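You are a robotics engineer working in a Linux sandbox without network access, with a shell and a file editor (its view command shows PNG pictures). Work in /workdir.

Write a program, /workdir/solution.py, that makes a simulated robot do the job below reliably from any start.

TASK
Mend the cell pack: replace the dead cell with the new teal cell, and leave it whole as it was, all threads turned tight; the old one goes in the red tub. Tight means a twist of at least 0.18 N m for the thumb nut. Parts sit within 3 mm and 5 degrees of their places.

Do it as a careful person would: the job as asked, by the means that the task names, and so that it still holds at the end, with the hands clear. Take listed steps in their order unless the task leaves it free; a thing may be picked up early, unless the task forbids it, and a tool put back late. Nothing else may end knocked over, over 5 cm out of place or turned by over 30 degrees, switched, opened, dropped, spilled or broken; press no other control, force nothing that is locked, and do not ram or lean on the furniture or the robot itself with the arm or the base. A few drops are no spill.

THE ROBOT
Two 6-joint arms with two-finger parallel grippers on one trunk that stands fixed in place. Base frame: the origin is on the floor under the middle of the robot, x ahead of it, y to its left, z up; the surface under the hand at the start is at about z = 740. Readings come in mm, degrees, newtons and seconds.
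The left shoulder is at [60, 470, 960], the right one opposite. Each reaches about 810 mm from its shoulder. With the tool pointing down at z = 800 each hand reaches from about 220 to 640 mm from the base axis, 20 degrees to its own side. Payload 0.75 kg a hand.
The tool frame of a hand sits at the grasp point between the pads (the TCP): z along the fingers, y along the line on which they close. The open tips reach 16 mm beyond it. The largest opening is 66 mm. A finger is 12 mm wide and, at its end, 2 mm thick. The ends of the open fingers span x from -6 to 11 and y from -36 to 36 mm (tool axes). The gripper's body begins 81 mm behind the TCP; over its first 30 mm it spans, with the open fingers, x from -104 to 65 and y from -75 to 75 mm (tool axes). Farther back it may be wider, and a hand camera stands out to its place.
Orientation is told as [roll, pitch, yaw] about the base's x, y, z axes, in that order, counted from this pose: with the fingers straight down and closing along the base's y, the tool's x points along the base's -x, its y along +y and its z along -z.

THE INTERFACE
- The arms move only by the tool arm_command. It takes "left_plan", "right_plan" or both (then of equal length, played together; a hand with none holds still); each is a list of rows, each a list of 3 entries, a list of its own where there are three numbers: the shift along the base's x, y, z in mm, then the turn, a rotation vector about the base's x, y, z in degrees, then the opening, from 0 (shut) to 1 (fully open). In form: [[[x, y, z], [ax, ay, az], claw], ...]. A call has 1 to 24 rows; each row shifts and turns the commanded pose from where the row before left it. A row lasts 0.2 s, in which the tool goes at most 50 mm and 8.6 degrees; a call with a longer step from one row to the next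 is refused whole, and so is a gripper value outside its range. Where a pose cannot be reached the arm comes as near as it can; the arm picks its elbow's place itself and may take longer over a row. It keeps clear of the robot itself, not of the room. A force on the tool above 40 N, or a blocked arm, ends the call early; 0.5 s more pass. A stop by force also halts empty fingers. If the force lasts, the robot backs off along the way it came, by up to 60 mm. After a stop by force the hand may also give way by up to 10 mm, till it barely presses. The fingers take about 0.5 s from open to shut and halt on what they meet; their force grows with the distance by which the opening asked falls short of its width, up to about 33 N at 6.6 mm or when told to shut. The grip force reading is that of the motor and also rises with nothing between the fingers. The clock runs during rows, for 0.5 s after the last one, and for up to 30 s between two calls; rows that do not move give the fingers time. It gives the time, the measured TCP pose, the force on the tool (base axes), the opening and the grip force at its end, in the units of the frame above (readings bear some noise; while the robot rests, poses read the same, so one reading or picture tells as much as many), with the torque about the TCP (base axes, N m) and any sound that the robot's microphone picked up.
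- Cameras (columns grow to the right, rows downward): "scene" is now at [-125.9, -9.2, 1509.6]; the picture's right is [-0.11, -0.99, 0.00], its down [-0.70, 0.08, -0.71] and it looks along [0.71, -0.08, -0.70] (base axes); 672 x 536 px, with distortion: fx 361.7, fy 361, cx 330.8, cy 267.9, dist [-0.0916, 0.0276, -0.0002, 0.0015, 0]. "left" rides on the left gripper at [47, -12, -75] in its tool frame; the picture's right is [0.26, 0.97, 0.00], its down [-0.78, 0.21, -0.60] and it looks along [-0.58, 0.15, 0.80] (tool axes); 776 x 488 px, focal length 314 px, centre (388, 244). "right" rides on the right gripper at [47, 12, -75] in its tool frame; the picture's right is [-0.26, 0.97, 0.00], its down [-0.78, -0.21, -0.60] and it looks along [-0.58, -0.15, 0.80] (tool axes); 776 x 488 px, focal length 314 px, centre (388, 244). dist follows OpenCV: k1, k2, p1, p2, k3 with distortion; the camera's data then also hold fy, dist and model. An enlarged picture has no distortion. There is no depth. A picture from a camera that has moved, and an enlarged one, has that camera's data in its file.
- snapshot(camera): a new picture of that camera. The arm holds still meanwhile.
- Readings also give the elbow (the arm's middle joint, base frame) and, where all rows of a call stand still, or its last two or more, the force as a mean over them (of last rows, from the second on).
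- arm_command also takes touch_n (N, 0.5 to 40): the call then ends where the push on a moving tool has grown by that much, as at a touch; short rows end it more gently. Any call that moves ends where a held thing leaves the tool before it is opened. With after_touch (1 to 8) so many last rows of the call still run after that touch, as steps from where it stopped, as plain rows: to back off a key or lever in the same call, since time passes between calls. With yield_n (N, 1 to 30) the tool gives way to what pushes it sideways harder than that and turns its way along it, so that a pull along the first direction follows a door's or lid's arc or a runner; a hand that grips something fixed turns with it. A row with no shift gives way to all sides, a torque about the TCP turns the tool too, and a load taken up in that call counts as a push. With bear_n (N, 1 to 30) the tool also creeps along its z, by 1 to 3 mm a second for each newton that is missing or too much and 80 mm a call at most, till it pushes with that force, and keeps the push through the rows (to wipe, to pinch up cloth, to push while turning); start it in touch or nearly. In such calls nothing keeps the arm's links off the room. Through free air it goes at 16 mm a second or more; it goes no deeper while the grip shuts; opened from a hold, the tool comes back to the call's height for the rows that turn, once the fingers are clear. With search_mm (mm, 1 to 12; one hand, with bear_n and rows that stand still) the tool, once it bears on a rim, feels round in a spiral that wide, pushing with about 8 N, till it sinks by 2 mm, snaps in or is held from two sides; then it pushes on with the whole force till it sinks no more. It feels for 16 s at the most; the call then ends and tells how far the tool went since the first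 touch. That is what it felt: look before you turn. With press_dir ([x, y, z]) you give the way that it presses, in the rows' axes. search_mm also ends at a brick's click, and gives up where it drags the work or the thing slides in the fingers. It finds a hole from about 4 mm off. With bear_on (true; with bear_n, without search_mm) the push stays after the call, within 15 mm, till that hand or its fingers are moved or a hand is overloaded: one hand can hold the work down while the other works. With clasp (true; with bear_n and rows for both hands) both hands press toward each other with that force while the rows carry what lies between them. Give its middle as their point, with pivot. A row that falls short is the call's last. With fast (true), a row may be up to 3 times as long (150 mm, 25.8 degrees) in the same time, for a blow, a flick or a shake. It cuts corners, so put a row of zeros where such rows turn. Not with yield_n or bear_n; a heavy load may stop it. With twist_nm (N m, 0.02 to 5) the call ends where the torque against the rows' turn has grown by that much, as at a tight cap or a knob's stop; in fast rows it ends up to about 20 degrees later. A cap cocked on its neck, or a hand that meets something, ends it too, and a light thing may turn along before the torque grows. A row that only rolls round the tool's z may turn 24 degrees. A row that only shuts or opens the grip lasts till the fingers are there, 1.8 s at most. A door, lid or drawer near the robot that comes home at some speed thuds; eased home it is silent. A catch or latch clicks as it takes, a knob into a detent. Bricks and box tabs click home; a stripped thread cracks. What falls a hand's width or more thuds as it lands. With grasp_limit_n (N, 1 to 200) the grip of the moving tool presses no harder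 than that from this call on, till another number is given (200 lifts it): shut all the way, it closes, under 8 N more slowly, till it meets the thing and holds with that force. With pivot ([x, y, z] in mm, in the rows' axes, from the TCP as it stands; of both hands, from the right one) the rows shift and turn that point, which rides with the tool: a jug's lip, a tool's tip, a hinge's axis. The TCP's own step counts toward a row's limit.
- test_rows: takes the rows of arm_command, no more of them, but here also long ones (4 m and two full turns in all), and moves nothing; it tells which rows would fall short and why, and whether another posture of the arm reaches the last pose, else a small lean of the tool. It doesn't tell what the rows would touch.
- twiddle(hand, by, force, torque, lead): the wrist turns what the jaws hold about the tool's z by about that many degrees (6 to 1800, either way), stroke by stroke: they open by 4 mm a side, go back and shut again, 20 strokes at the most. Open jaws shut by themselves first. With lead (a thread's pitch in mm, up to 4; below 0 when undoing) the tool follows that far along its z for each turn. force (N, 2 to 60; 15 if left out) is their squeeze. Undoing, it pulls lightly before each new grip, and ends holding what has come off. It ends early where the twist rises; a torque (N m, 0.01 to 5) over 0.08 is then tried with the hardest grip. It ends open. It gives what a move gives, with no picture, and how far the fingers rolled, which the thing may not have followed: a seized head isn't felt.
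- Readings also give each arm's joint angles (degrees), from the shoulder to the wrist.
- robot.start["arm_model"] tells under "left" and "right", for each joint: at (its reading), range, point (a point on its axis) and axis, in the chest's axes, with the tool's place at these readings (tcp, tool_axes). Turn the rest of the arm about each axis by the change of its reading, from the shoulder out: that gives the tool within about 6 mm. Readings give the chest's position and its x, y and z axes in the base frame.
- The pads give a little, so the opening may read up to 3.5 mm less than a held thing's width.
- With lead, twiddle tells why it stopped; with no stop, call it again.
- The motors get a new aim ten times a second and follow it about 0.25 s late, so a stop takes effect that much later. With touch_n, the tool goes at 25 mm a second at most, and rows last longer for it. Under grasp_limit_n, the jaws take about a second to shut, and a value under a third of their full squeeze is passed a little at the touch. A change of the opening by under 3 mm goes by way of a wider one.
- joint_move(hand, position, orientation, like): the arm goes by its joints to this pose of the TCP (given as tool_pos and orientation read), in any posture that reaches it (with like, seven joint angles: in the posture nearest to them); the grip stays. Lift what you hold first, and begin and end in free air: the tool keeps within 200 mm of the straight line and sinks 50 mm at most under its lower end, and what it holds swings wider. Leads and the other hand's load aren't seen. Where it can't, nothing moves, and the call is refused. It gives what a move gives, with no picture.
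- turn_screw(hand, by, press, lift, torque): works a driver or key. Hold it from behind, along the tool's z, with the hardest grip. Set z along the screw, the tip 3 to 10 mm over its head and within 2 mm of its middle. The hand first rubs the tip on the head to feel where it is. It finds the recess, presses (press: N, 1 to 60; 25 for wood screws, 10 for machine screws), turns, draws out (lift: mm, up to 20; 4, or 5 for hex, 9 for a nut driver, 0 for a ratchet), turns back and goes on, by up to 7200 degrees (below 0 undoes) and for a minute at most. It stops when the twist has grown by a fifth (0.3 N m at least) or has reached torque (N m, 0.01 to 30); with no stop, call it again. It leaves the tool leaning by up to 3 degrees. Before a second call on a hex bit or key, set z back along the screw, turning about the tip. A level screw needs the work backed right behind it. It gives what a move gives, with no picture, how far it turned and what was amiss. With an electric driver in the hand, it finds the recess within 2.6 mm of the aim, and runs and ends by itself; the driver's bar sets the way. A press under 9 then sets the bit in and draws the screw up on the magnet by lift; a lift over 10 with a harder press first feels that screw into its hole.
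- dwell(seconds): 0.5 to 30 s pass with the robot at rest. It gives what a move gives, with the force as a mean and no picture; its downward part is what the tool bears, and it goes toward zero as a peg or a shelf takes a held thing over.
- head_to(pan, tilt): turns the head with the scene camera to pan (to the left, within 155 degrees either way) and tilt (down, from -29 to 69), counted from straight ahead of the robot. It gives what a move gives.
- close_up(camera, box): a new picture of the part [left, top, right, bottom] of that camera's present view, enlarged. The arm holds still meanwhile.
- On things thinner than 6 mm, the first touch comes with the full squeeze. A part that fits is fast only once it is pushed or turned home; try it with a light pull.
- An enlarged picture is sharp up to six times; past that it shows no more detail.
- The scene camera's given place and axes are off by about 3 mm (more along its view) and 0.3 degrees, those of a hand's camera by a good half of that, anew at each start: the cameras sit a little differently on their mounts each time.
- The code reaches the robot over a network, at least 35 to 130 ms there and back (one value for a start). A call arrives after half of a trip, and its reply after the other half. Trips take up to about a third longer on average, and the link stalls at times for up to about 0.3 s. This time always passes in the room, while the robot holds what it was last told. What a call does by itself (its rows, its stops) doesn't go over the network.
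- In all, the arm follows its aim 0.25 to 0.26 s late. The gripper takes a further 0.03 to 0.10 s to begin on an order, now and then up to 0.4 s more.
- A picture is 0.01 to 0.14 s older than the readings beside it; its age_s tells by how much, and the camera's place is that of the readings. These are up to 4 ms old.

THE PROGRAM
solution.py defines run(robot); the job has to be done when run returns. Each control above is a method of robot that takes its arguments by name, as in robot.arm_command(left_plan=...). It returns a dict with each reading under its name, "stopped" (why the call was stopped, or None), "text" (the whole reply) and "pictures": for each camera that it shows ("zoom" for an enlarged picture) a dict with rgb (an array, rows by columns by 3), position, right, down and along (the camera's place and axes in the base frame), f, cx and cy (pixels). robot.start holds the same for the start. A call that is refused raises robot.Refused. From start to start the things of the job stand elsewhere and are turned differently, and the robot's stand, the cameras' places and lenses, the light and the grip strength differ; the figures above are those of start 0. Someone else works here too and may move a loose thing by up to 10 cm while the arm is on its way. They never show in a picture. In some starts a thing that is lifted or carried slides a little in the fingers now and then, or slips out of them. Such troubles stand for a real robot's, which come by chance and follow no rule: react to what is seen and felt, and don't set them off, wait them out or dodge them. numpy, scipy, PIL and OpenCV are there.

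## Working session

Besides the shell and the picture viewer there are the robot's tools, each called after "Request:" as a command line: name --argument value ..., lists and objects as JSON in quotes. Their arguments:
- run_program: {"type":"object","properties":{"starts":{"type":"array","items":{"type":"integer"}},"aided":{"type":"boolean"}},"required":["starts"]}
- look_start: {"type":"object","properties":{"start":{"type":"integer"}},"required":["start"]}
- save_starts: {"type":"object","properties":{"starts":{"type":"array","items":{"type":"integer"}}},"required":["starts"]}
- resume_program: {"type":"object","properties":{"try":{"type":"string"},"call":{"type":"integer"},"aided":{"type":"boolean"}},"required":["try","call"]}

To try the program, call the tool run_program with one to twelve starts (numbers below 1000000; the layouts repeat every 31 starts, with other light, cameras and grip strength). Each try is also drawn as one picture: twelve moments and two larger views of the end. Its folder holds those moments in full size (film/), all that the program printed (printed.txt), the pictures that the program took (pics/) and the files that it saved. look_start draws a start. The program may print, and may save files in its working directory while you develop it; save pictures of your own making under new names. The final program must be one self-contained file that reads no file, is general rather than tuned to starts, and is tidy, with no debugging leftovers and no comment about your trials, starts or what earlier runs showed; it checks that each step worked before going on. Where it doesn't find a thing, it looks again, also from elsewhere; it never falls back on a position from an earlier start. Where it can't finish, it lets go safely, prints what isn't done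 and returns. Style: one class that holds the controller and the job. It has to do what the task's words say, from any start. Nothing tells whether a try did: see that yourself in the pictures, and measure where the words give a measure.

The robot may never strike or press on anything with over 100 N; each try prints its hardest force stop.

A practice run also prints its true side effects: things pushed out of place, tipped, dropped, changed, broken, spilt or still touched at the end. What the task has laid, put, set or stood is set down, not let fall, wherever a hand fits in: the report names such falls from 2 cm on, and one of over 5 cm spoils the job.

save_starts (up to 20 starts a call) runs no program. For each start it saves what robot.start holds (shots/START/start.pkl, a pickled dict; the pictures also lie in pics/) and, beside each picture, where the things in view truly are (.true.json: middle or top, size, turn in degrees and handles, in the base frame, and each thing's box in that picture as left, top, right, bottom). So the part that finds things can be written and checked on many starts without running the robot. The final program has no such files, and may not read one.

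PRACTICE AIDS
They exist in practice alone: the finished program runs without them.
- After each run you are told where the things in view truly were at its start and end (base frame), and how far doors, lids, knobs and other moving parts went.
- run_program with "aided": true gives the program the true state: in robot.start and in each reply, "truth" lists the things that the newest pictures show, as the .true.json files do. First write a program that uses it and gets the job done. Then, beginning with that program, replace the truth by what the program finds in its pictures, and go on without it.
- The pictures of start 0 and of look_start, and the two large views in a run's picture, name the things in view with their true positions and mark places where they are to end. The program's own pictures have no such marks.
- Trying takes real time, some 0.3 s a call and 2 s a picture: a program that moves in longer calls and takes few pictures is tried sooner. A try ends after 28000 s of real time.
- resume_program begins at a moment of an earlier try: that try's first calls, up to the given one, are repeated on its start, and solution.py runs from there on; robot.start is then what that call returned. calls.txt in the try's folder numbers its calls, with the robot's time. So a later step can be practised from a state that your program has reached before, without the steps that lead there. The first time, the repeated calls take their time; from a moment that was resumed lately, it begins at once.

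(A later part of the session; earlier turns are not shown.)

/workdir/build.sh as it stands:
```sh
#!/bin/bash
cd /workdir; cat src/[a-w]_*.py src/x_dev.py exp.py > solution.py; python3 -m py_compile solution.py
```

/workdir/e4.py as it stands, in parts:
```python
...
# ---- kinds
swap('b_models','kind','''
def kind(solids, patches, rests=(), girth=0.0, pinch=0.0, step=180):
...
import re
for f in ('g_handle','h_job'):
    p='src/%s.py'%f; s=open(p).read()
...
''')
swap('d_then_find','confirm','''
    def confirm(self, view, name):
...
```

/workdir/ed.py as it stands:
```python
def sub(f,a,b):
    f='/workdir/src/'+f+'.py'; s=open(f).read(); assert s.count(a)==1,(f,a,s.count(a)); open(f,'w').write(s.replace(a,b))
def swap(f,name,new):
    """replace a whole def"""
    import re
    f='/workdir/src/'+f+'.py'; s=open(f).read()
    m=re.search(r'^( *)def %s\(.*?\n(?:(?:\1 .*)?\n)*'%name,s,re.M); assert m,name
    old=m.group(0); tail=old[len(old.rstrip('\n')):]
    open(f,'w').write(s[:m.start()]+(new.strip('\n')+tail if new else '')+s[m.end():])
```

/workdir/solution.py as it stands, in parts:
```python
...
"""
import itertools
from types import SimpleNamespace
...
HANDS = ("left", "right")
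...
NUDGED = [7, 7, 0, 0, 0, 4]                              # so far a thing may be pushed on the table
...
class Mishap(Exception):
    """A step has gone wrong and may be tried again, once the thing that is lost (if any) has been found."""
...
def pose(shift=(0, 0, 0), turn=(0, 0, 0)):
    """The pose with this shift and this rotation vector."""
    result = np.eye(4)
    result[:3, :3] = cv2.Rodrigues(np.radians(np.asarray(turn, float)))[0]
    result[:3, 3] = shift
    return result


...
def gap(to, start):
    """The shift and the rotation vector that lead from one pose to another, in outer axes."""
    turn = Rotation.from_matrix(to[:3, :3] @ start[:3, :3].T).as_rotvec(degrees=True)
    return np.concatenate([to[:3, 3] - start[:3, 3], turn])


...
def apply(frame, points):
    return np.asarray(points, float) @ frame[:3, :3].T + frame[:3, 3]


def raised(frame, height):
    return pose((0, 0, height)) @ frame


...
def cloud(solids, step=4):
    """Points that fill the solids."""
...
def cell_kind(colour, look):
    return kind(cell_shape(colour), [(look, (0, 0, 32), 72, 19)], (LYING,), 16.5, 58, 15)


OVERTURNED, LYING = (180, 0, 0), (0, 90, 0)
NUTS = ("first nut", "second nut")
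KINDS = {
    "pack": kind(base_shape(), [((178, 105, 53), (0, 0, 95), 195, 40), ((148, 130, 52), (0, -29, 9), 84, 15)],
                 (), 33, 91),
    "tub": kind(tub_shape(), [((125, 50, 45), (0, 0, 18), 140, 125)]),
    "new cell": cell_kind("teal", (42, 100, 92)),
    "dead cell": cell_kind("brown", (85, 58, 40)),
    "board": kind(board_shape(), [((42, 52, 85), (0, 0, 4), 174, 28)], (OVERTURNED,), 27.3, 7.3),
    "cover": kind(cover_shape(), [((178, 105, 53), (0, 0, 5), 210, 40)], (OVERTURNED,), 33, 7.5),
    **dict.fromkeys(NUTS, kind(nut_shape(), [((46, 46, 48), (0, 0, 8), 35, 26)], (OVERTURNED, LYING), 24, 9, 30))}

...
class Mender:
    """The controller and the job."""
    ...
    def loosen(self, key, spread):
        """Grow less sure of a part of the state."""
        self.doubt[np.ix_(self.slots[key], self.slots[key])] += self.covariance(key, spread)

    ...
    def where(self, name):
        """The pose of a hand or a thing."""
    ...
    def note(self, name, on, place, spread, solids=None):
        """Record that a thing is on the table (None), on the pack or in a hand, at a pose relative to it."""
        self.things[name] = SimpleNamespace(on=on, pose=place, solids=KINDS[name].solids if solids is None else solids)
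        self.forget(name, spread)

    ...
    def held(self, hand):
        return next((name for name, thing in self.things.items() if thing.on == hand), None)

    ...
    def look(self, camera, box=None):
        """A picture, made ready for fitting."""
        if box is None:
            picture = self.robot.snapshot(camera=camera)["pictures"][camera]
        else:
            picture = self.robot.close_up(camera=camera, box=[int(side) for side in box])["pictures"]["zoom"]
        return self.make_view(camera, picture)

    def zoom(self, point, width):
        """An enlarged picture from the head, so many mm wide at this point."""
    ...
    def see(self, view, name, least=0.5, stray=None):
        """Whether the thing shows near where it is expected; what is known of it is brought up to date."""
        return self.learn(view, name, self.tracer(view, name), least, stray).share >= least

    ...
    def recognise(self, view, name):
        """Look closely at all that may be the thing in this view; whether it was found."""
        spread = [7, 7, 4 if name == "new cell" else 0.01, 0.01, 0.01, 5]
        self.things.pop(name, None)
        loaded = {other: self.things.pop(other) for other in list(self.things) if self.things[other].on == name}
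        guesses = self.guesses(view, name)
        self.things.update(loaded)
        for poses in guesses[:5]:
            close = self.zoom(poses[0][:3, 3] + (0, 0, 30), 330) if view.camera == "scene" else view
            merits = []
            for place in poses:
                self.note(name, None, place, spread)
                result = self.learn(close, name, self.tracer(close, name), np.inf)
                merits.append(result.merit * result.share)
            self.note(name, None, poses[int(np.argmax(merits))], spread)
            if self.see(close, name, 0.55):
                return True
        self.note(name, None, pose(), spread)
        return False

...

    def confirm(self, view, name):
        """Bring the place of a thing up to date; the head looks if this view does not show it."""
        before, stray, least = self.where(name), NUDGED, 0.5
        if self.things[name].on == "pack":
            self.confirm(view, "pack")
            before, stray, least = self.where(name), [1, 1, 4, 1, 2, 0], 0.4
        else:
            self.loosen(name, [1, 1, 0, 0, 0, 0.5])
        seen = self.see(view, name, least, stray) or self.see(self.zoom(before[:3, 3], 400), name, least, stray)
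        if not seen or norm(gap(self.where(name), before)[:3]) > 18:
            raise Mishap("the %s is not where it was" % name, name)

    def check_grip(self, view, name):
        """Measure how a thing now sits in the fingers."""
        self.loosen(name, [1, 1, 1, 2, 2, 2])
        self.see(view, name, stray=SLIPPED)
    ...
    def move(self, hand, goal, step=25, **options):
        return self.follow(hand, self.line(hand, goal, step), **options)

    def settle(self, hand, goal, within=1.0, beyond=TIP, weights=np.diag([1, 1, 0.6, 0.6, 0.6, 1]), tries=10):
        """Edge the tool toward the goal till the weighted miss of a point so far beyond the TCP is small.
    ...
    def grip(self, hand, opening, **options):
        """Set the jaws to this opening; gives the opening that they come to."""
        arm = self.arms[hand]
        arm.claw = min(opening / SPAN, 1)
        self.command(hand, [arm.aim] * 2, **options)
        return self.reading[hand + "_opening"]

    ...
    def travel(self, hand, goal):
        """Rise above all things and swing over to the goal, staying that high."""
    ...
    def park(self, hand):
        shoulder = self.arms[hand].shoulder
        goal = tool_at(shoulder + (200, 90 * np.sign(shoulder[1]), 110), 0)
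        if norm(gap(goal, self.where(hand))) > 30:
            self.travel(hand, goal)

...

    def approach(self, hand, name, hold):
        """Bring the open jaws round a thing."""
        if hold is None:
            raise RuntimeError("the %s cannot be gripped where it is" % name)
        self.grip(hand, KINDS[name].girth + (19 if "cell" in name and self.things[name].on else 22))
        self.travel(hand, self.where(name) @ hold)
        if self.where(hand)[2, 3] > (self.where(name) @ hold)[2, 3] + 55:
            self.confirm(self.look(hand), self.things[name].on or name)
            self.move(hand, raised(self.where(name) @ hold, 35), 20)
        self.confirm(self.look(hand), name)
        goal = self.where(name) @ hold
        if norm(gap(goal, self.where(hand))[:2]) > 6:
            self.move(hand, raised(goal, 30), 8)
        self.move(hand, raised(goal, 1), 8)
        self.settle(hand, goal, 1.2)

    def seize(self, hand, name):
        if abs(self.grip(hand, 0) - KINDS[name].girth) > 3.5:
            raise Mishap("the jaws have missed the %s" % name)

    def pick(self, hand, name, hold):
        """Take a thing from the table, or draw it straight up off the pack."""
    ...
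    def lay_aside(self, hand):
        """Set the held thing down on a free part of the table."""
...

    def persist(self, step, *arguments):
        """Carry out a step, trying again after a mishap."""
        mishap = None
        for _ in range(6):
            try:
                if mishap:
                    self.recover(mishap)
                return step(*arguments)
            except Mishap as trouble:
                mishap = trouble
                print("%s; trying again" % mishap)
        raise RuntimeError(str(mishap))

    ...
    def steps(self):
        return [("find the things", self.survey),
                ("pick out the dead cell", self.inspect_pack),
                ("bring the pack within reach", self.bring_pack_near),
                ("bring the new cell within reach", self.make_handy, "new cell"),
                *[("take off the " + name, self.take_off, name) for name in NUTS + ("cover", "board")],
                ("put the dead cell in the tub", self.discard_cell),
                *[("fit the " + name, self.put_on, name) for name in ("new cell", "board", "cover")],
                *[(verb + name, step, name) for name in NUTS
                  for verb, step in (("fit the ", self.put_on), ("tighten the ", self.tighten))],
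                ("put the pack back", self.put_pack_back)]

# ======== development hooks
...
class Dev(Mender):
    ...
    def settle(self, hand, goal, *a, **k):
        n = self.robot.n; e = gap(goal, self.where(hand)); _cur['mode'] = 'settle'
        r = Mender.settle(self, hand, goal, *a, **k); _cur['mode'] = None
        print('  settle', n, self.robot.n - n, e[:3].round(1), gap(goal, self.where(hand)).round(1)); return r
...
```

```bash
cd /workdir && cp -r src src_028 && cat > e5.py <<'E'
from ed import *
# rests
swap('b_models','kind','''
def kind(solids, patches, girth=0.0, pinch=0.0, step=180):
    """A kind of thing: the patches that give it away (colour, middle, length, width) and its width in the jaws,
    which close at a height and at every step round it. A round thing can also come to rest on its side."""
    points = cloud(solids)
    rests = [pose(turn=(0, angle, 0)) for angle in ((0, 90) if step < 180 else (0,))]
    return SimpleNamespace(solids=solids, points=points, patches=patches, girth=girth, pinch=pinch, step=step,
                           rests=[raised(rest, -apply(rest, points)[:, 2].min()) for rest in rests])
''')
sub('b_models','(LYING,), 16.5','16.5')
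sub('b_models','OVERTURNED, LYING = (180, 0, 0), (0, 90, 0)\n','')
sub('b_models','''15)],
                 (), 33, 91),''','''15)],
                 33, 91),''')
sub('b_models','(OVERTURNED,), 27.3','27.3')
sub('b_models','(OVERTURNED,), 33','33')
sub('b_models','(OVERTURNED, LYING), 24','24')
sub('d_then_find','''        self.things.pop(name, None)
''','''        before = self.where(name) if name in self.things else pose()
        self.things.pop(name, None)
''')
sub('d_then_find','''merits.append(result.merit * result.share)''','''merits.append(result.merit * result.share * (1 + 0.4 * place[2, 2] + 0.1 * place[:, 0] @ before[:, 0]))''')
sub('d_then_find','''        self.note(name, None, pose(), spread)
        return False''','''        self.note(name, None, before, spread)
        return False''')
swap('d_then_find','confirm','''
    def confirm(self, view, name):
        """Bring the place of a thing up to date, and give how far it was off. The head looks if this view fails."""
        before, stray, least = self.where(name), NUDGED, 0.5
        if self.things[name].on == "pack":
            self.confirm(view, "pack")
            stray, least = [1, 1, 4, 1, 2, 0], 0.4
        else:
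            self.loosen(name, [1, 1, 0, 0, 0, 0.5])
        seen = self.see(view, name, least, stray) or self.see(self.zoom(before[:3, 3], 400), name, least, stray)
        shift = norm(gap(self.where(name), before)[:3])
        if not seen or shift > 18:
            raise Mishap("the %s is not where it was" % name, name)
        return shift
''')
swap('g_handle','approach','''
    def approach(self, hand, name, hold):
        """Bring the open jaws round a thing, once it is seen to lie still."""
        if hold is None:
            raise RuntimeError("the %s cannot be gripped where it is" % name)
        self.grip(hand, KINDS[name].girth + (19 if "cell" in name and self.things[name].on else 22))
        self.travel(hand, self.where(name) @ hold)
        if self.where(hand)[2, 3] > (self.where(name) @ hold)[2, 3] + 55:
            self.confirm(self.look(hand), self.things[name].on or name)
            self.move(hand, raised(self.where(name) @ hold, 35), 20)
        if all(self.confirm(self.look(hand), name) > 2.5 for _ in range(4)):
            raise Mishap("the %s does not lie still" % name, name)
        goal = self.where(name) @ hold
        if norm(gap(goal, self.where(hand))[:2]) > 6:
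            self.move(hand, raised(goal, 30), 8)
        self.move(hand, raised(goal, 1), 8)
        self.settle(hand, goal, 1.2)
''')
sub('g_handle','''            raise Mishap("the jaws have missed the %s" % name)

    def pick''','''            raise Mishap("the jaws have missed the %s" % name, self.things[name].on or name)

    def pick''')
sub('h_job','''                ("put the pack back", self.put_pack_back)]
''','''                ("put the pack back", self.put_pack_back),
                ("clear the hands", self.clear_hands)]

    def clear_hands(self):
        for hand in sorted(HANDS, key=self.held, reverse=True) if False else HANDS:
            if self.held(hand):
                self.lay_aside(hand)
            self.park(hand)

    def mend(self):
        """Do the job; if a step fails for good, tell what is left undone and lay down what is held."""
        steps = self.steps()
        try:
            while steps:
                self.persist(*steps[0][1:])
                steps.pop(0)
            print("The pack is mended.")
        except (RuntimeError, self.robot.Refused) as reason:
            print("Stopped: %s. Not done: %s." % (reason, "; ".join(step[0] for step in steps)))
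            with contextlib.suppress(RuntimeError, self.robot.Refused):
                self.persist(self.clear_hands, mishap=Mishap(reason))


def run(robot):
    Mender(robot).mend()
''')
sub('h_job','sorted(HANDS, key=self.held, reverse=True) if False else HANDS','HANDS')
sub('h_job','''    def persist(self, step, *arguments):
        """Carry out a step, trying again after a mishap."""
        mishap = None
''','''    def persist(self, step, *arguments, mishap=None):
        """Carry out a step, trying again after a mishap."""
''')
sub('a_geom','import itertools','import contextlib\nimport itertools')
E
python3 e5.py && printf 'RESUME=None\ndef experiment(m): job(m)\n' > exp.py && cat > final.sh <<'E'
#!/bin/bash
cd /workdir; cat src/[a-w]_*.py > solution.py; python3 -m py_compile solution.py; wc -l solution.py
E
chmod +x final.sh && ./final.sh && (OMP_NUM_THREADS=1 timeout 500 python3 mock.py 6 & OMP_NUM_THREADS=1 timeout 500 python3 mock.py 2; wait)
```

```text
1598 solution.py
The pack is mended.
{'new cell': ('pack', np.float64(0.0)), 'board': ('pack', np.float64(0.0)), 'cover': ('pack', np.float64(0.0)), 'first nut': ('pack', np.float64(0.0)), 'second nut': ('pack', np.float64(0.0)), 'dead cell': (None, np.float64(259.8))} [ 37.66243297 -14.03927029   9.        ] {'first nut': 0, 'second nut': 0, 'new cell': 6.5, 'board': 6.5, 'cover': 6.5}
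The pack is mended.
{'new cell': ('pack', np.float64(0.0)), 'board': ('pack', np.float64(0.0)), 'cover': ('pack', np.float64(0.0)), 'first nut': ('pack', np.float64(0.0)), 'second nut': ('pack', np.float64(0.0)), 'dead cell': (None, np.float64(267.7))} [ 37.51543063 -13.59880221   9.        ] {'first nut': 0, 'second nut': 0, 'new cell': 6.5, 'board': 6.5, 'cover': 6.5}
```

```bash
cd /workdir && ./build.sh
```

```text
(no output)
```

Request:
run_program --starts '[2,6,15,16,17,18,19,20,21,22,23,24]' --aided true

```text
start 2: the program ran to its end; ended at 946 s after 469 calls; force stops 0; side effects: none; picture: runs/029_start2/film.png
truly, at the start (base frame, mm): cell pack base middle [491.0, 88.0, 794.0], turned -110.0 degrees; teal cell middle [514.0, 149.0, 785.0], turned -110.0 degrees; teal cell middle [505.0, 124.0, 785.0], turned -110.0 degrees; teal cell middle [496.0, 100.0, 785.0], turned -110.0 degrees; teal cell middle [570.0, -81.0, 781.0], turned -5.0 degrees; teal cell middle [478.0, 51.0, 785.0], turned -110.0 degrees; teal cell middle [468.0, 27.0, 785.0], turned -110.0 degrees; cell spacer middle [491.0, 88.0, 805.0], turned -110.0 degrees; charge board middle [491.0, 88.0, 823.0], turned -110.0 degrees; pack cover middle [491.0, 88.0, 832.0], turned -110.0 degrees; thumb nut middle [525.0, 178.0, 844.0], turned -110.0 degrees; thumb nut middle [458.0, -2.0, 844.0], turned -110.0 degrees; dead cell middle [487.0, 75.0, 785.0], turned -110.0 degrees; red tub top [382.0, -128.0, 744.0], turned -90.0 degrees; reject tub middle [382.0, -128.0, 757.0], turned -90.0 degrees; cell holder middle [576.0, -135.0, 750.0], turned -91.0 degrees
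truly, at the end (base frame, mm): cell pack base middle [486.0, 93.0, 794.0], turned -111.0 degrees; teal cell middle [509.0, 154.0, 785.0], turned -111.0 degrees; teal cell middle [500.0, 129.0, 785.0], turned -111.0 degrees; teal cell middle [491.0, 105.0, 785.0], turned -111.0 degrees; teal cell middle [482.0, 81.0, 785.0], turned -33.0 degrees; teal cell middle [473.0, 57.0, 785.0], turned -111.0 degrees; teal cell middle [464.0, 32.0, 785.0], turned -111.0 degrees; cell spacer middle [486.0, 93.0, 805.0], turned -111.0 degrees; charge board middle [486.0, 93.0, 823.0], turned -111.0 degrees; pack cover middle [487.0, 93.0, 832.0], turned -111.0 degrees; thumb nut middle [520.0, 183.0, 844.0], turned 140.0 degrees; thumb nut middle [453.0, 3.0, 844.0], turned 164.0 degrees; dead cell middle [371.0, -150.0, 753.0], turned 170.0 degrees; red tub top [382.0, -128.0, 744.0], turned -90.0 degrees; turbine casing middle [362.0, 525.0, 762.0], turned -180.0 degrees; spacer ring middle [337.0, 632.0, 760.0], turned -90.0 degrees

start 6: the program ran to its end; ended at 432 s after 197 calls; force stops 0; side effects: none; picture: runs/029_start6/film.png
truly, at the start (base frame, mm): cell pack base middle [427.0, 100.0, 794.0], turned -79.0 degrees; teal cell middle [414.0, 164.0, 785.0], turned -79.0 degrees; teal cell middle [419.0, 139.0, 785.0], turned -79.0 degrees; teal cell middle [424.0, 113.0, 785.0], turned -79.0 degrees; teal cell middle [572.0, -11.0, 772.0], turned 123.0 degrees; teal cell middle [434.0, 62.0, 785.0], turned -79.0 degrees; teal cell middle [440.0, 37.0, 785.0], turned -79.0 degrees; cell spacer middle [427.0, 100.0, 805.0], turned -79.0 degrees; charge board middle [426.0, 100.0, 823.0], turned -79.0 degrees; pack cover middle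 [427.0, 100.0, 832.0], turned -79.0 degrees; thumb nut middle [408.0, 194.0, 844.0], turned -79.0 degrees; thumb nut middle [446.0, 6.0, 844.0], turned -79.0 degrees; dead cell middle [429.0, 88.0, 785.0], turned -79.0 degrees; red tub top [382.0, -128.0, 744.0], turned -90.0 degrees; reject tub middle [382.0, -128.0, 757.0], turned -90.0 degrees; cell holder middle [537.0, -128.0, 750.0], turned -90.0 degrees
truly, at the end (base frame, mm): cell pack base middle [388.0, 156.0, 794.0], turned -79.0 degrees; teal cell middle [375.0, 220.0, 785.0], turned -79.0 degrees; teal cell middle [380.0, 194.0, 785.0], turned -79.0 degrees; teal cell middle [385.0, 169.0, 785.0], turned -79.0 degrees; teal cell middle [308.0, 113.0, 772.0], turned -114.0 degrees; teal cell middle [395.0, 118.0, 785.0], turned -79.0 degrees; teal cell middle [400.0, 92.0, 785.0], turned -79.0 degrees; cell spacer middle [388.0, 156.0, 805.0], turned -79.0 degrees; charge board middle [387.0, 156.0, 823.0], turned -79.0 degrees; pack cover middle [490.0, 235.0, 744.0], turned -75.0 degrees; thumb nut middle [295.0, 40.0, 747.0], turned 114.0 degrees; thumb nut middle [413.0, 353.0, 747.0], turned -74.0 degrees; dead cell middle [390.0, 143.0, 785.0], turned -79.0 degrees; red tub top [382.0, -128.0, 744.0], turned -90.0 degrees; turbine casing middle [362.0, 525.0, 762.0], turned 180.0 degrees; spacer ring middle [337.0, 632.0, 760.0], turned -90.0 degrees
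EXC RuntimeError('the dead cell cannot be gripped where it is')

start 15: the program ran to its end; ended at 478 s after 245 calls; force stops 0; side effects: none; picture: runs/029_start15/film.png
truly, at the start (base frame, mm): cell pack base middle [453.0, 52.0, 794.0], turned -89.0 degrees; teal cell middle [451.0, 117.0, 785.0], turned -89.0 degrees; teal cell middle [452.0, 91.0, 785.0], turned -89.0 degrees; teal cell middle [452.0, 65.0, 785.0], turned -89.0 degrees; teal cell middle [565.0, -54.0, 772.0], turned 152.0 degrees; teal cell middle [454.0, 13.0, 785.0], turned -89.0 degrees; teal cell middle [454.0, -13.0, 785.0], turned -89.0 degrees; cell spacer middle [453.0, 52.0, 805.0], turned -89.0 degrees; charge board middle [452.0, 52.0, 823.0], turned -89.0 degrees; pack cover middle [453.0, 52.0, 832.0], turned -89.0 degrees; thumb nut middle [451.0, 148.0, 844.0], turned -89.0 degrees; thumb nut middle [455.0, -44.0, 844.0], turned -89.0 degrees; dead cell middle [453.0, 39.0, 785.0], turned -89.0 degrees; red tub top [382.0, -228.0, 744.0], turned -90.0 degrees; reject tub middle [382.0, -228.0, 757.0], turned -90.0 degrees; turbine casing middle [362.0, 425.0, 762.0], turned 180.0 degrees
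truly, at the end (base frame, mm): cell pack base middle [372.0, 140.0, 794.0], turned -89.0 degrees; teal cell middle [370.0, 205.0, 785.0], turned -89.0 degrees; teal cell middle [371.0, 179.0, 785.0], turned -89.0 degrees; teal cell middle [371.0, 153.0, 785.0], turned -89.0 degrees; teal cell middle [372.0, 127.0, 785.0], turned 160.0 degrees; teal cell middle [372.0, 101.0, 785.0], turned -89.0 degrees; teal cell middle [373.0, 75.0, 785.0], turned -89.0 degrees; cell spacer middle [371.0, 140.0, 805.0], turned -89.0 degrees; charge board middle [492.0, 174.0, 754.0], turned -91.0 degrees; pack cover middle [485.0, 219.0, 744.0], turned -90.0 degrees; thumb nut middle [426.0, 339.0, 747.0], turned -121.0 degrees; thumb nut middle [291.0, -5.0, 747.0], turned 160.0 degrees; dead cell middle [376.0, -222.0, 753.0], turned 15.0 degrees; red tub top [382.0, -228.0, 744.0], turned -90.0 degrees; turbine casing middle [362.0, 425.0, 762.0], turned 180.0 degrees; turbine cover middle [527.0, 415.0, 751.0], turned 0.0 degrees
EXC RuntimeError('the board is out of reach')

start 16: the program ran to its end; ended at 511 s after 204 calls; force stops 0; side effects: pack nut is still touched; picture: runs/029_start16/film.png
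truly, at the start (base frame, mm): cell pack base middle [472.0, 326.0, 794.0], turned -145.0 degrees; teal cell middle [525.0, 363.0, 785.0], turned -145.0 degrees; teal cell middle [504.0, 348.0, 785.0], turned -145.0 degrees; teal cell middle [483.0, 333.0, 785.0], turned -145.0 degrees; teal cell middle [317.0, 151.0, 772.0], turned -109.0 degrees; teal cell middle [440.0, 303.0, 785.0], turned -145.0 degrees; teal cell middle [419.0, 288.0, 785.0], turned -145.0 degrees; cell spacer middle [472.0, 326.0, 805.0], turned -145.0 degrees; charge board middle [472.0, 326.0, 823.0], turned -145.0 degrees; pack cover middle [472.0, 326.0, 832.0], turned -145.0 degrees; thumb nut middle [551.0, 381.0, 844.0], turned -145.0 degrees; thumb nut middle [394.0, 270.0, 844.0], turned -145.0 degrees; dead cell middle [462.0, 318.0, 785.0], turned -145.0 degrees; red tub top [414.0, -71.0, 744.0], turned -105.0 degrees; reject tub middle [414.0, -71.0, 757.0], turned -105.0 degrees; turbine casing middle [362.0, 575.0, 762.0], turned 180.0 degrees
truly, at the end (base frame, mm): cell pack base middle [473.0, 325.0, 794.0], turned -144.0 degrees; teal cell middle [317.0, 151.0, 772.0], turned -109.0 degrees; teal cell middle [420.0, 287.0, 785.0], turned -144.0 degrees; cell spacer middle [473.0, 325.0, 805.0], turned -145.0 degrees; charge board middle [472.0, 326.0, 823.0], turned -144.0 degrees; pack cover middle [473.0, 325.0, 832.0], turned -144.0 degrees; thumb nut middle [324.0, 83.0, 747.0], turned 71.0 degrees; thumb nut middle [395.0, 270.0, 851.0], turned 8.0 degrees; red tub top [414.0, -71.0, 744.0], turned -105.0 degrees; turbine casing middle [362.0, 575.0, 762.0], turned 180.0 degrees; turbine cover middle [527.0, 565.0, 751.0], turned 0.0 degrees; reject tub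 middle [414.0, -71.0, 757.0], turned -105.0 degrees; leaflet middle [721.0, 92.0, 873.0], turned -89.0 degrees; processor cooler middle [477.0, -545.0, 757.0], turned -90.0 degrees; cell holder middle [537.0, -78.0, 750.0], turned -90.0 degrees; spacer ring middle [395.0, 682.0, 760.0], turned -90.0 degrees
EXC RuntimeError('the pack is not where it was')

start 17: the program ran to its end; ended at 891 s after 439 calls; force stops 0; side effects: none; picture: runs/029_start17/film.png
truly, at the start (base frame, mm): cell pack base middle [455.0, 97.0, 794.0], turned -117.0 degrees; teal cell middle [485.0, 154.0, 785.0], turned -117.0 degrees; teal cell middle [473.0, 131.0, 785.0], turned -117.0 degrees; teal cell middle [461.0, 108.0, 785.0], turned -117.0 degrees; teal cell middle [622.0, 148.0, 772.0], turned -23.0 degrees; teal cell middle [437.0, 62.0, 785.0], turned -117.0 degrees; teal cell middle [425.0, 39.0, 785.0], turned -117.0 degrees; cell spacer middle [455.0, 97.0, 805.0], turned -117.0 degrees; charge board middle [455.0, 97.0, 823.0], turned -117.0 degrees; pack cover middle [455.0, 97.0, 832.0], turned -117.0 degrees; thumb nut middle [499.0, 182.0, 844.0], turned -117.0 degrees; thumb nut middle [411.0, 11.0, 844.0], turned -117.0 degrees; dead cell middle [449.0, 85.0, 785.0], turned -117.0 degrees; red tub top [382.0, -128.0, 744.0], turned -90.0 degrees; reject tub middle [382.0, -128.0, 757.0], turned -90.0 degrees; cell holder middle [537.0, -128.0, 750.0], turned -90.0 degrees
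truly, at the end (base frame, mm): cell pack base middle [454.0, 104.0, 794.0], turned -117.0 degrees; teal cell middle [483.0, 162.0, 785.0], turned -117.0 degrees; teal cell middle [472.0, 139.0, 785.0], turned -117.0 degrees; teal cell middle [460.0, 116.0, 785.0], turned -117.0 degrees; teal cell middle [448.0, 93.0, 785.0], turned -14.0 degrees; teal cell middle [436.0, 70.0, 785.0], turned -117.0 degrees; teal cell middle [424.0, 47.0, 785.0], turned -117.0 degrees; cell spacer middle [454.0, 104.0, 805.0], turned -117.0 degrees; charge board middle [453.0, 105.0, 823.0], turned -117.0 degrees; pack cover middle [454.0, 105.0, 832.0], turned -117.0 degrees; thumb nut middle [498.0, 190.0, 844.0], turned 125.0 degrees; thumb nut middle [410.0, 19.0, 844.0], turned 175.0 degrees; dead cell middle [373.0, -150.0, 753.0], turned 169.0 degrees; red tub top [382.0, -128.0, 744.0], turned -90.0 degrees; turbine casing middle [362.0, 525.0, 762.0], turned 180.0 degrees; spacer ring middle [337.0, 632.0, 760.0], turned -90.0 degrees

start 18: the program ran to its end; ended at 56 s after 28 calls; force stops 0; side effects: none; picture: runs/029_start18/film.png
truly, at the start (base frame, mm): cell pack base middle [560.0, 164.0, 794.0], turned -124.0 degrees; teal cell middle [596.0, 217.0, 785.0], turned -124.0 degrees; teal cell middle [582.0, 196.0, 785.0], turned -124.0 degrees; teal cell middle [567.0, 174.0, 785.0], turned -124.0 degrees; teal cell middle [694.0, -73.0, 772.0], turned -179.0 degrees; teal cell middle [538.0, 131.0, 785.0], turned -124.0 degrees; teal cell middle [523.0, 110.0, 785.0], turned -124.0 degrees; cell spacer middle [560.0, 164.0, 805.0], turned -124.0 degrees; charge board middle [559.0, 164.0, 823.0], turned -124.0 degrees;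 pack cover middle [560.0, 164.0, 832.0], turned -124.0 degrees; thumb nut middle [613.0, 243.0, 844.0], turned -124.0 degrees; thumb nut middle [506.0, 84.0, 844.0], turned -124.0 degrees; dead cell middle [552.0, 153.0, 785.0], turned -124.0 degrees; red tub top [510.0, -36.0, 744.0], turned 10.0 degrees; reject tub middle [510.0, -36.0, 757.0], turned 10.0 degrees
truly, at the end (base frame, mm): cell pack base middle [504.0, 193.0, 794.0], turned -124.0 degrees; teal cell middle [541.0, 246.0, 785.0], turned -124.0 degrees; teal cell middle [526.0, 225.0, 785.0], turned -124.0 degrees; teal cell middle [512.0, 203.0, 785.0], turned -124.0 degrees; teal cell middle [694.0, -73.0, 772.0], turned -179.0 degrees; teal cell middle [482.0, 160.0, 785.0], turned -124.0 degrees; teal cell middle [468.0, 139.0, 785.0], turned -124.0 degrees; cell spacer middle [504.0, 193.0, 805.0], turned -124.0 degrees; charge board middle [504.0, 193.0, 823.0], turned -124.0 degrees; pack cover middle [504.0, 193.0, 832.0], turned -124.0 degrees; thumb nut middle [558.0, 272.0, 844.0], turned -124.0 degrees; thumb nut middle [450.0, 113.0, 844.0], turned -124.0 degrees; dead cell middle [497.0, 182.0, 785.0], turned -124.0 degrees; red tub top [510.0, -36.0, 744.0], turned 10.0 degrees; reject tub middle [510.0, -36.0, 757.0], turned 10.0 degrees; turbine casing middle [462.0, 475.0, 762.0], turned 180.0 degrees
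EXC RuntimeError('the new cell is out of reach')

start 19: the program ran to its end; ended at 877 s after 434 calls; force stops 0; side effects: none; picture: runs/029_start19/film.png
truly, at the start (base frame, mm): cell pack base middle [465.0, 160.0, 794.0], turned -62.0 degrees; teal cell middle [435.0, 217.0, 785.0], turned -62.0 degrees; teal cell middle [447.0, 194.0, 785.0], turned -62.0 degrees; teal cell middle [459.0, 171.0, 785.0], turned -62.0 degrees; teal cell middle [668.0, 84.0, 772.0], turned -92.0 degrees; teal cell middle [484.0, 125.0, 785.0], turned -62.0 degrees; teal cell middle [496.0, 102.0, 785.0], turned -62.0 degrees; cell spacer middle [465.0, 160.0, 805.0], turned -62.0 degrees; charge board middle [465.0, 160.0, 823.0], turned -62.0 degrees; pack cover middle [465.0, 160.0, 832.0], turned -62.0 degrees; thumb nut middle [420.0, 245.0, 844.0], turned -62.0 degrees; thumb nut middle [510.0, 75.0, 844.0], turned -62.0 degrees; dead cell middle [471.0, 148.0, 785.0], turned -62.0 degrees; red tub top [432.0, -128.0, 744.0], turned -90.0 degrees; reject tub middle [432.0, -128.0, 757.0], turned -90.0 degrees; cell holder middle [587.0, -128.0, 750.0], turned -90.0 degrees
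truly, at the end (base frame, mm): cell pack base middle [462.0, 163.0, 794.0], turned -61.0 degrees; teal cell middle [431.0, 220.0, 785.0], turned -61.0 degrees; teal cell middle [443.0, 198.0, 785.0], turned -61.0 degrees; teal cell middle [456.0, 175.0, 785.0], turned -61.0 degrees; teal cell middle [469.0, 152.0, 785.0], turned 7.0 degrees; teal cell middle [481.0, 129.0, 785.0], turned -61.0 degrees; teal cell middle [494.0, 107.0, 785.0], turned -61.0 degrees; cell spacer middle [463.0, 163.0, 805.0], turned -61.0 degrees; charge board middle [462.0, 163.0, 823.0], turned -61.0 degrees; pack cover middle [462.0, 163.0, 832.0], turned -61.0 degrees; thumb nut middle [416.0, 247.0, 844.0], turned -120.0 degrees; thumb nut middle [508.0, 79.0, 844.0], turned -139.0 degrees; dead cell middle [442.0, -143.0, 753.0], turned 11.0 degrees; red tub top [432.0, -128.0, 744.0], turned -90.0 degrees; spacer ring middle [387.0, 632.0, 760.0], turned -90.0 degrees; turbine casing middle [412.0, 525.0, 762.0], turned 180.0 degrees

start 20: the program ran to its end; ended at 839 s after 415 calls; force stops 0; side effects: none; picture: runs/029_start20/film.png
truly, at the start (base frame, mm): cell pack base middle [434.0, 171.0, 794.0], turned -37.0 degrees; teal cell middle [382.0, 210.0, 785.0], turned -37.0 degrees; teal cell middle [403.0, 194.0, 785.0], turned -37.0 degrees; teal cell middle [423.0, 179.0, 785.0], turned -37.0 degrees; teal cell middle [466.0, 26.0, 772.0], turned -141.0 degrees; teal cell middle [465.0, 148.0, 785.0], turned -37.0 degrees; teal cell middle [486.0, 132.0, 785.0], turned -37.0 degrees; cell spacer middle [434.0, 171.0, 805.0], turned -37.0 degrees; charge board middle [434.0, 171.0, 823.0], turned -37.0 degrees; pack cover middle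 [434.0, 171.0, 832.0], turned -37.0 degrees; thumb nut middle [357.0, 229.0, 844.0], turned -37.0 degrees; thumb nut middle [511.0, 114.0, 844.0], turned -37.0 degrees; dead cell middle [444.0, 163.0, 785.0], turned -37.0 degrees; red tub top [382.0, -78.0, 744.0], turned -90.0 degrees; reject tub middle [382.0, -78.0, 757.0], turned -90.0 degrees; cell holder middle [537.0, -78.0, 750.0], turned -90.0 degrees
truly, at the end (base frame, mm): cell pack base middle [427.0, 173.0, 794.0], turned -37.0 degrees; teal cell middle [375.0, 211.0, 785.0], turned -37.0 degrees; teal cell middle [396.0, 196.0, 785.0], turned -37.0 degrees; teal cell middle [417.0, 180.0, 785.0], turned -37.0 degrees; teal cell middle [438.0, 165.0, 785.0], turned -134.0 degrees; teal cell middle [459.0, 149.0, 785.0], turned -37.0 degrees; teal cell middle [480.0, 134.0, 785.0], turned -37.0 degrees; cell spacer middle [428.0, 172.0, 805.0], turned -36.0 degrees; charge board middle [427.0, 172.0, 823.0], turned -36.0 degrees; pack cover middle [427.0, 172.0, 832.0], turned -36.0 degrees; thumb nut middle [350.0, 230.0, 844.0], turned 131.0 degrees; thumb nut middle [504.0, 116.0, 844.0], turned 90.0 degrees; dead cell middle [372.0, -100.0, 753.0], turned -9.0 degrees; red tub top [382.0, -78.0, 744.0], turned -90.0 degrees; turbine casing middle [362.0, 575.0, 762.0], turned -180.0 degrees; spacer ring middle [337.0, 682.0, 760.0], turned -90.0 degrees

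start 21: the program ran to its end; ended at 879 s after 434 calls; force stops 0; side effects: none; picture: runs/029_start21/film.png
truly, at the start (base frame, mm): cell pack base middle [377.0, 39.0, 794.0], turned -76.0 degrees; teal cell middle [361.0, 102.0, 785.0], turned -76.0 degrees; teal cell middle [367.0, 77.0, 785.0], turned -76.0 degrees; teal cell middle [373.0, 52.0, 785.0], turned -76.0 degrees; teal cell middle [548.0, -15.0, 772.0], turned -95.0 degrees; teal cell middle [386.0, 1.0, 785.0], turned -76.0 degrees; teal cell middle [392.0, -24.0, 785.0], turned -76.0 degrees; cell spacer middle [377.0, 39.0, 805.0], turned -76.0 degrees; charge board middle [376.0, 39.0, 823.0], turned -76.0 degrees; pack cover middle [377.0, 39.0, 832.0], turned -76.0 degrees; thumb nut middle [353.0, 132.0, 844.0], turned -76.0 degrees; thumb nut middle [400.0, -54.0, 844.0], turned -76.0 degrees; dead cell middle [380.0, 26.0, 785.0], turned -76.0 degrees; red tub top [382.0, -228.0, 744.0], turned -90.0 degrees; reject tub middle [382.0, -228.0, 757.0], turned -90.0 degrees; turbine casing middle [362.0, 425.0, 762.0], turned 180.0 degrees
truly, at the end (base frame, mm): cell pack base middle [378.0, 46.0, 794.0], turned -75.0 degrees; teal cell middle [361.0, 109.0, 785.0], turned -75.0 degrees; teal cell middle [368.0, 84.0, 785.0], turned -75.0 degrees; teal cell middle [375.0, 59.0, 785.0], turned -75.0 degrees; teal cell middle [381.0, 33.0, 785.0], turned -31.0 degrees; teal cell middle [388.0, 8.0, 785.0], turned -75.0 degrees; teal cell middle [395.0, -17.0, 785.0], turned -75.0 degrees; cell spacer middle [378.0, 46.0, 805.0], turned -75.0 degrees; charge board middle [378.0, 46.0, 823.0], turned -75.0 degrees; pack cover middle [378.0, 46.0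, 832.0], turned -75.0 degrees; thumb nut middle [353.0, 139.0, 844.0], turned -180.0 degrees; thumb nut middle [403.0, -47.0, 844.0], turned 46.0 degrees; dead cell middle [379.0, -225.0, 753.0], turned 15.0 degrees; red tub top [382.0, -228.0, 744.0], turned -90.0 degrees; spacer ring middle [337.0, 532.0, 760.0], turned -90.0 degrees; spacer ring middle [395.0, 532.0, 760.0], turned -90.0 degrees

start 22: the program ran to its end; ended at 40 s after 19 calls; force stops 0; side effects: none; picture: runs/029_start22/film.png
truly, at the start (base frame, mm): cell pack base middle [535.0, 234.0, 794.0], turned -128.0 degrees; teal cell middle [575.0, 285.0, 785.0], turned -128.0 degrees; teal cell middle [559.0, 265.0, 785.0], turned -128.0 degrees; teal cell middle [543.0, 244.0, 785.0], turned -128.0 degrees; teal cell middle [630.0, -12.0, 781.0], turned 113.0 degrees; teal cell middle [511.0, 203.0, 785.0], turned -128.0 degrees; teal cell middle [495.0, 183.0, 785.0], turned -128.0 degrees; cell spacer middle [535.0, 234.0, 805.0], turned -128.0 degrees; charge board middle [534.0, 234.0, 823.0], turned -128.0 degrees; pack cover middle [535.0, 234.0, 832.0], turned -128.0 degrees; thumb nut middle [594.0, 310.0, 844.0], turned -128.0 degrees; thumb nut middle [476.0, 158.0, 844.0], turned -128.0 degrees; dead cell middle [527.0, 224.0, 785.0], turned -128.0 degrees; red tub top [482.0, -78.0, 744.0], turned -90.0 degrees; reject tub middle [482.0, -78.0, 757.0], turned -90.0 degrees; turbine casing middle [462.0, 575.0, 762.0], turned -180.0 degrees
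truly, at the end (base frame, mm): cell pack base middle [535.0, 234.0, 794.0], turned -128.0 degrees; teal cell middle [575.0, 285.0, 785.0], turned -128.0 degrees; teal cell middle [559.0, 265.0, 785.0], turned -128.0 degrees; teal cell middle [543.0, 244.0, 785.0], turned -128.0 degrees; teal cell middle [630.0, -12.0, 781.0], turned 113.0 degrees; teal cell middle [511.0, 203.0, 785.0], turned -128.0 degrees; teal cell middle [495.0, 183.0, 785.0], turned -128.0 degrees; cell spacer middle [535.0, 234.0, 805.0], turned -128.0 degrees; charge board middle [534.0, 234.0, 823.0], turned -128.0 degrees; pack cover middle [535.0, 234.0, 832.0], turned -128.0 degrees; thumb nut middle [594.0, 310.0, 844.0], turned -128.0 degrees; thumb nut middle [476.0, 158.0, 844.0], turned -128.0 degrees; dead cell middle [527.0, 224.0, 785.0], turned -128.0 degrees; red tub top [482.0, -78.0, 744.0], turned -90.0 degrees; turbine casing middle [462.0, 575.0, 762.0], turned -180.0 degrees; reject tub middle [482.0, -78.0, 757.0], turned -90.0 degrees
EXC RuntimeError('the new cell is out of reach')

start 23: the program ran to its end; ended at 711 s after 354 calls; force stops 0; side effects: none; picture: runs/029_start23/film.png
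truly, at the start (base frame, mm): cell pack base middle [549.0, 292.0, 794.0], turned -109.0 degrees; teal cell middle [569.0, 353.0, 785.0], turned -109.0 degrees; teal cell middle [561.0, 329.0, 785.0], turned -109.0 degrees; teal cell middle [553.0, 304.0, 785.0], turned -109.0 degrees; teal cell middle [428.0, 112.0, 772.0], turned -78.0 degrees; teal cell middle [536.0, 255.0, 785.0], turned -109.0 degrees; teal cell middle [528.0, 230.0, 785.0], turned -109.0 degrees; cell spacer middle [549.0, 292.0, 805.0], turned -109.0 degrees; charge board middle [548.0, 292.0, 823.0], turned -109.0 degrees; pack cover middle [549.0, 292.0, 832.0], turned -109.0 degrees; thumb nut middle [579.0, 383.0, 844.0], turned -109.0 degrees; thumb nut middle [518.0, 201.0, 844.0], turned -109.0 degrees; dead cell middle [545.0, 279.0, 785.0], turned -109.0 degrees; red tub top [406.0, -34.0, 744.0], turned 62.0 degrees; reject tub middle [406.0, -34.0, 757.0], turned 62.0 degrees; cell holder middle [537.0, -78.0, 750.0], turned -90.0 degrees
truly, at the end (base frame, mm): cell pack base middle [562.0, 289.0, 794.0], turned -116.0 degrees; teal cell middle [591.0, 348.0, 785.0], turned -116.0 degrees; teal cell middle [579.0, 324.0, 785.0], turned -116.0 degrees; teal cell middle [568.0, 301.0, 785.0], turned -116.0 degrees; teal cell middle [557.0, 278.0, 785.0], turned -145.0 degrees; teal cell middle [546.0, 254.0, 785.0], turned -116.0 degrees; teal cell middle [534.0, 231.0, 786.0], turned -116.0 degrees; cell spacer middle [562.0, 290.0, 805.0], turned -116.0 degrees; charge board middle [562.0, 289.0, 823.0], turned -116.0 degrees; pack cover middle [562.0, 289.0, 833.0], turned -116.0 degrees; thumb nut middle [604.0, 376.0, 844.0], turned 98.0 degrees; thumb nut middle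 [486.0, 460.0, 747.0], turned -103.0 degrees; dead cell middle [410.0, -60.0, 753.0], turned -7.0 degrees; red tub top [406.0, -34.0, 744.0], turned 62.0 degrees; turbine casing middle [362.0, 575.0, 762.0], turned 180.0 degrees; spacer ring middle [337.0, 682.0, 760.0], turned -90.0 degrees
EXC RuntimeError('the first nut cannot be gripped where it is')

start 24: the program ran to its end; ended at 916 s after 458 calls; force stops 0; side effects: none; picture: runs/029_start24/film.png
truly, at the start (base frame, mm): cell pack base middle [557.0, 221.0, 794.0], turned -52.0 degrees; teal cell middle [517.0, 272.0, 785.0], turned -52.0 degrees; teal cell middle [533.0, 251.0, 785.0], turned -52.0 degrees; teal cell middle [549.0, 231.0, 785.0], turned -52.0 degrees; teal cell middle [516.0, -143.0, 772.0], turned -173.0 degrees; teal cell middle [581.0, 190.0, 785.0], turned -52.0 degrees; teal cell middle [597.0, 169.0, 785.0], turned -52.0 degrees; cell spacer middle [557.0, 221.0, 805.0], turned -52.0 degrees; charge board middle [557.0, 220.0, 823.0], turned -52.0 degrees; pack cover middle [557.0, 221.0, 832.0], turned -52.0 degrees; thumb nut middle [498.0, 296.0, 844.0], turned -52.0 degrees; thumb nut middle [616.0, 145.0, 844.0], turned -52.0 degrees; dead cell middle [565.0, 210.0, 785.0], turned -52.0 degrees; red tub top [432.0, -78.0, 744.0], turned -90.0 degrees; reject tub middle [432.0, -78.0, 757.0], turned -90.0 degrees; cell holder middle [587.0, -78.0, 750.0], turned -90.0 degrees
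truly, at the end (base frame, mm): cell pack base middle [555.0, 226.0, 794.0], turned -51.0 degrees; teal cell middle [515.0, 276.0, 785.0], turned -51.0 degrees; teal cell middle [531.0, 256.0, 785.0], turned -51.0 degrees; teal cell middle [547.0, 236.0, 785.0], turned -51.0 degrees; teal cell middle [564.0, 216.0, 785.0], turned -132.0 degrees; teal cell middle [580.0, 195.0, 785.0], turned -51.0 degrees; teal cell middle [596.0, 175.0, 785.0], turned -51.0 degrees; cell spacer middle [555.0, 225.0, 805.0], turned -51.0 degrees; charge board middle [555.0, 225.0, 823.0], turned -51.0 degrees; pack cover middle [555.0, 225.0, 832.0], turned -51.0 degrees; thumb nut middle [495.0, 300.0, 844.0], turned -109.0 degrees; thumb nut middle [615.0, 151.0, 844.0], turned -93.0 degrees; dead cell middle [432.0, -101.0, 753.0], turned -8.0 degrees; red tub top [432.0, -78.0, 744.0], turned -90.0 degrees; turbine casing middle [412.0, 575.0, 762.0], turned 180.0 degrees; spacer ring middle [387.0, 682.0, 760.0], turned -90.0 degrees
```

```bash
cd /workdir && ./br 29; for s in 6 15; do echo "=== $s"; ./lg 29_$s | grep -v "^ roll\|settle" | tail -42 | head -30; done
```

```text
== 029_start15
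MARK 7 take off the board 171 t 370.9
 ! 184 arm_command stopped in row 7 (left hand): the held thing left the tool; the commanded pose is now the measured one ['heard: thud']
the board has slipped from the fingers; trying again
MARK 10 fit the board 245 t 478.2
 raise RuntimeError("the %s is out of reach" % name)
RuntimeError: the board is out of reach
MARK end 245 t 478.2
cpu 51.183258625
== 029_start16
MARK 5 take off the second nut 63 t 154.7
the pack is not where it was; trying again
the pack is not where it was; trying again
the pack is not where it was; trying again
the pack is not where it was; trying again
the pack is not where it was; trying again
the pack is not where it was; trying again
 raise RuntimeError(str(mishap))
RuntimeError: the pack is not where it was
MARK end 204 t 509.4
cpu 70.489825331
== 029_start17
MARK end 439 t 891.0
cpu 87.926691233
== 029_start18
MARK 3 bring the new cell within reach 28 t 55.7
 raise RuntimeError("the %s is out of reach" % name)
RuntimeError: the new cell is out of reach
MARK end 28 t 55.7
cpu 20.250495882
== 029_start19
MARK end 434 t 877.2
cpu 79.782918341
== 029_start2
MARK end 469 t 946.1
cpu 86.753471934
== 029_start20
MARK end 415 t 838.6
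cpu 74.380551623
== 029_start21
MARK end 434 t 878.5
cpu 74.973764476
== 029_start22
MARK 3 bring the new cell within reach 19 t 39.7
 raise RuntimeError("the %s is out of reach" % name)
RuntimeError: the new cell is out of reach
MARK end 19 t 39.7
cpu 17.786439028
== 029_start23
MARK 7 take off the board 128 t 306.9
the jaws have missed the board; trying again
MARK 13 tighten the first nut 294 t 564.7
the jaws have missed the first nut; trying again
the first nut is not where it was; trying again
 raise RuntimeError("the %s cannot be gripped where it is" % name)
RuntimeError: the first nut cannot be gripped where it is
MARK end 354 t 710.5
cpu 73.316060395
== 029_start24
MARK end 458 t 916.1
cpu 89.466505152
== 029_start6
MARK 7 take off the board 165 t 382.8
 ! 173 arm_command stopped in row 11 (left hand): the held thing left the tool; the commanded pose is now the measured one []
the board has slipped from the fingers; trying again
MARK 8 put the dead cell in the tub 184 t 409.7
the dead cell is not where it was; trying again
 raise RuntimeError("the %s cannot be gripped where it is" % name)
RuntimeError: the dead cell cannot be gripped where it is
MARK end 197 t 431.8
cpu 45.289286651
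=== 6
the board has slipped from the fingers; trying again
 fit 184 scene board 27 0.47 [-10. 0.8 -0.2 0. 0. 0.]
 fit 184 scene board 42 0.61 [3.2 -0.9 -0.1 -0. -0. 0.1]
 fit 184 scene board 42 0.61 [3.2 -0.9 -0.1 -0. -0. 0.1]
MARK 8 put the dead cell in the tub 184 t 409.7
 fit 187 left pack 116 0.52 [0. -0.2 0.1 0. -0. 0.1]
 fit 189 left pack 120 0.47 [0.4 -0.5 0. 0. -0. -0.1]
 fit 190 scene pack 260 0.67 [-0.4 0.6 0.1 0. -0. 0.]
 fit 190 left dead cell 1 0.17 [0.1 0.2 0. -0. 0. 0.]
 fit 191 scene dead cell 2 0.33 [0. -0. 0. 0. -0. -0.]
the dead cell is not where it was; trying again
 fit 197 scene dead cell 8 0.42 [28. 12. -0.3 0. -0.1 0.3]
 fit 197 scene dead cell 8 0.41 [-28. -12.1 -0.3 -0. 0.1 0.3]
 fit 197 scene dead cell 13 0.48 [1.1 4.2 -9.5 0.1 0. 0.1]
 fit 197 scene dead cell 14 0.56 [0.3 -5. -6.3 0.3 0. -0.]
 fit 197 scene dead cell 14 0.56 [0.3 -5. -6.3 0.3 0. -0.]
Traceback (most recent call last):
 File "solution.py", line 1690, in run
 try: experiment(m)
 ~~~~~~~~~~^^^
 File "solution.py", line 1695, in experiment
 def experiment(m): job(m)
 ~~~^^^
 File "solution.py", line 1683, in job
 if first <= i < last: m.mark_step(i, text); m.persist(*step)
 ~~~~~~~~~^^^^^^^
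 File "solution.py", line 1550, in persist
 return step(*arguments)
 File "solution.py", line 1492, in discard_cell
 self.pick(hand, name, self.best_grip(hand, name, grips(name, step=180))[1])
=== 15
 fit 198 left dead cell 29 1.00 [-0. 0. -0. -0. -0. -0.]
 approach 205 left dead cell [372. 126. 821.] yaw -89 lean 1 [47. 33. 89. 2. 59. -36.] 2.4s
 seize 206 16.6 32.4 0.0s
 fit 209 left dead cell 60 0.97 [0.5 -0.2 -0. -0.1 -0.7 -0.]
 fit 210 scene tub 616 1.00 [-0.8 -0.2 -0.5 -0.1 -0. 0.]
 best_in_tub 210 [-13. 0. 11.] yaw -165 lean 52 1.1s
 fit 212 scene tub 466 0.87 [-0. -0.1 -0.1 -0.1 -0. 0.]
 best_in_tub 212 [-13. 0. 11.] yaw -165 lean 52 1.1s
 fit 215 left dead cell 65 0.91 [-0.5 0.4 -0. 0.3 0.3 0.]
MARK 9 fit the new cell 222 t 445.2
 fit 225 left new cell 63 0.98 [0.4 0.4 -0. -0. -0. 0.]
 fit 227 left new cell 86 0.98 [-0.1 0.2 -0.1 -0. -0. 0.]
 approach 228 left new cell [292. 146. 809.] yaw -60 lean 0 [54. 24. 108. 2. 48. -0.] 0.3s
 seize 229 16.6 33.5 0.0s
 fit 231 left new cell 63 0.97 [0.4 0.2 -0.1 -0.4 0.3 0.]
 fit 233 left pack 179 0.93 [0.4 0.2 0. -0. -0. -0.]
 fit 236 left new cell 50 1.00 [0.2 -0.1 -0.2 0. -0.1 0.]
 fit 236 left pack 228 0.82 [0.2 -0.1 -0. -0. 0. -0.]
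 dip 240 [-1.97 -1.29 40.8 0.54 0.99] 0.0s
 fit 245 left pack 374 0.84 [-0.4 -0.2 0. 0. -0. 0.]
 fit 245 left new cell 26 0.96 [0. 0.1 -0.2 -0.1 0. 0.]
MARK 10 fit the board 245 t 478.2
Traceback (most recent call last):
 File "solution.py", line 1690, in run
 try: experiment(m)
 ~~~~~~~~~~^^^
 File "solution.py", line 1695, in experiment
 def experiment(m): job(m)
 ~~~^^^
 File "solution.py", line 1683, in job
```

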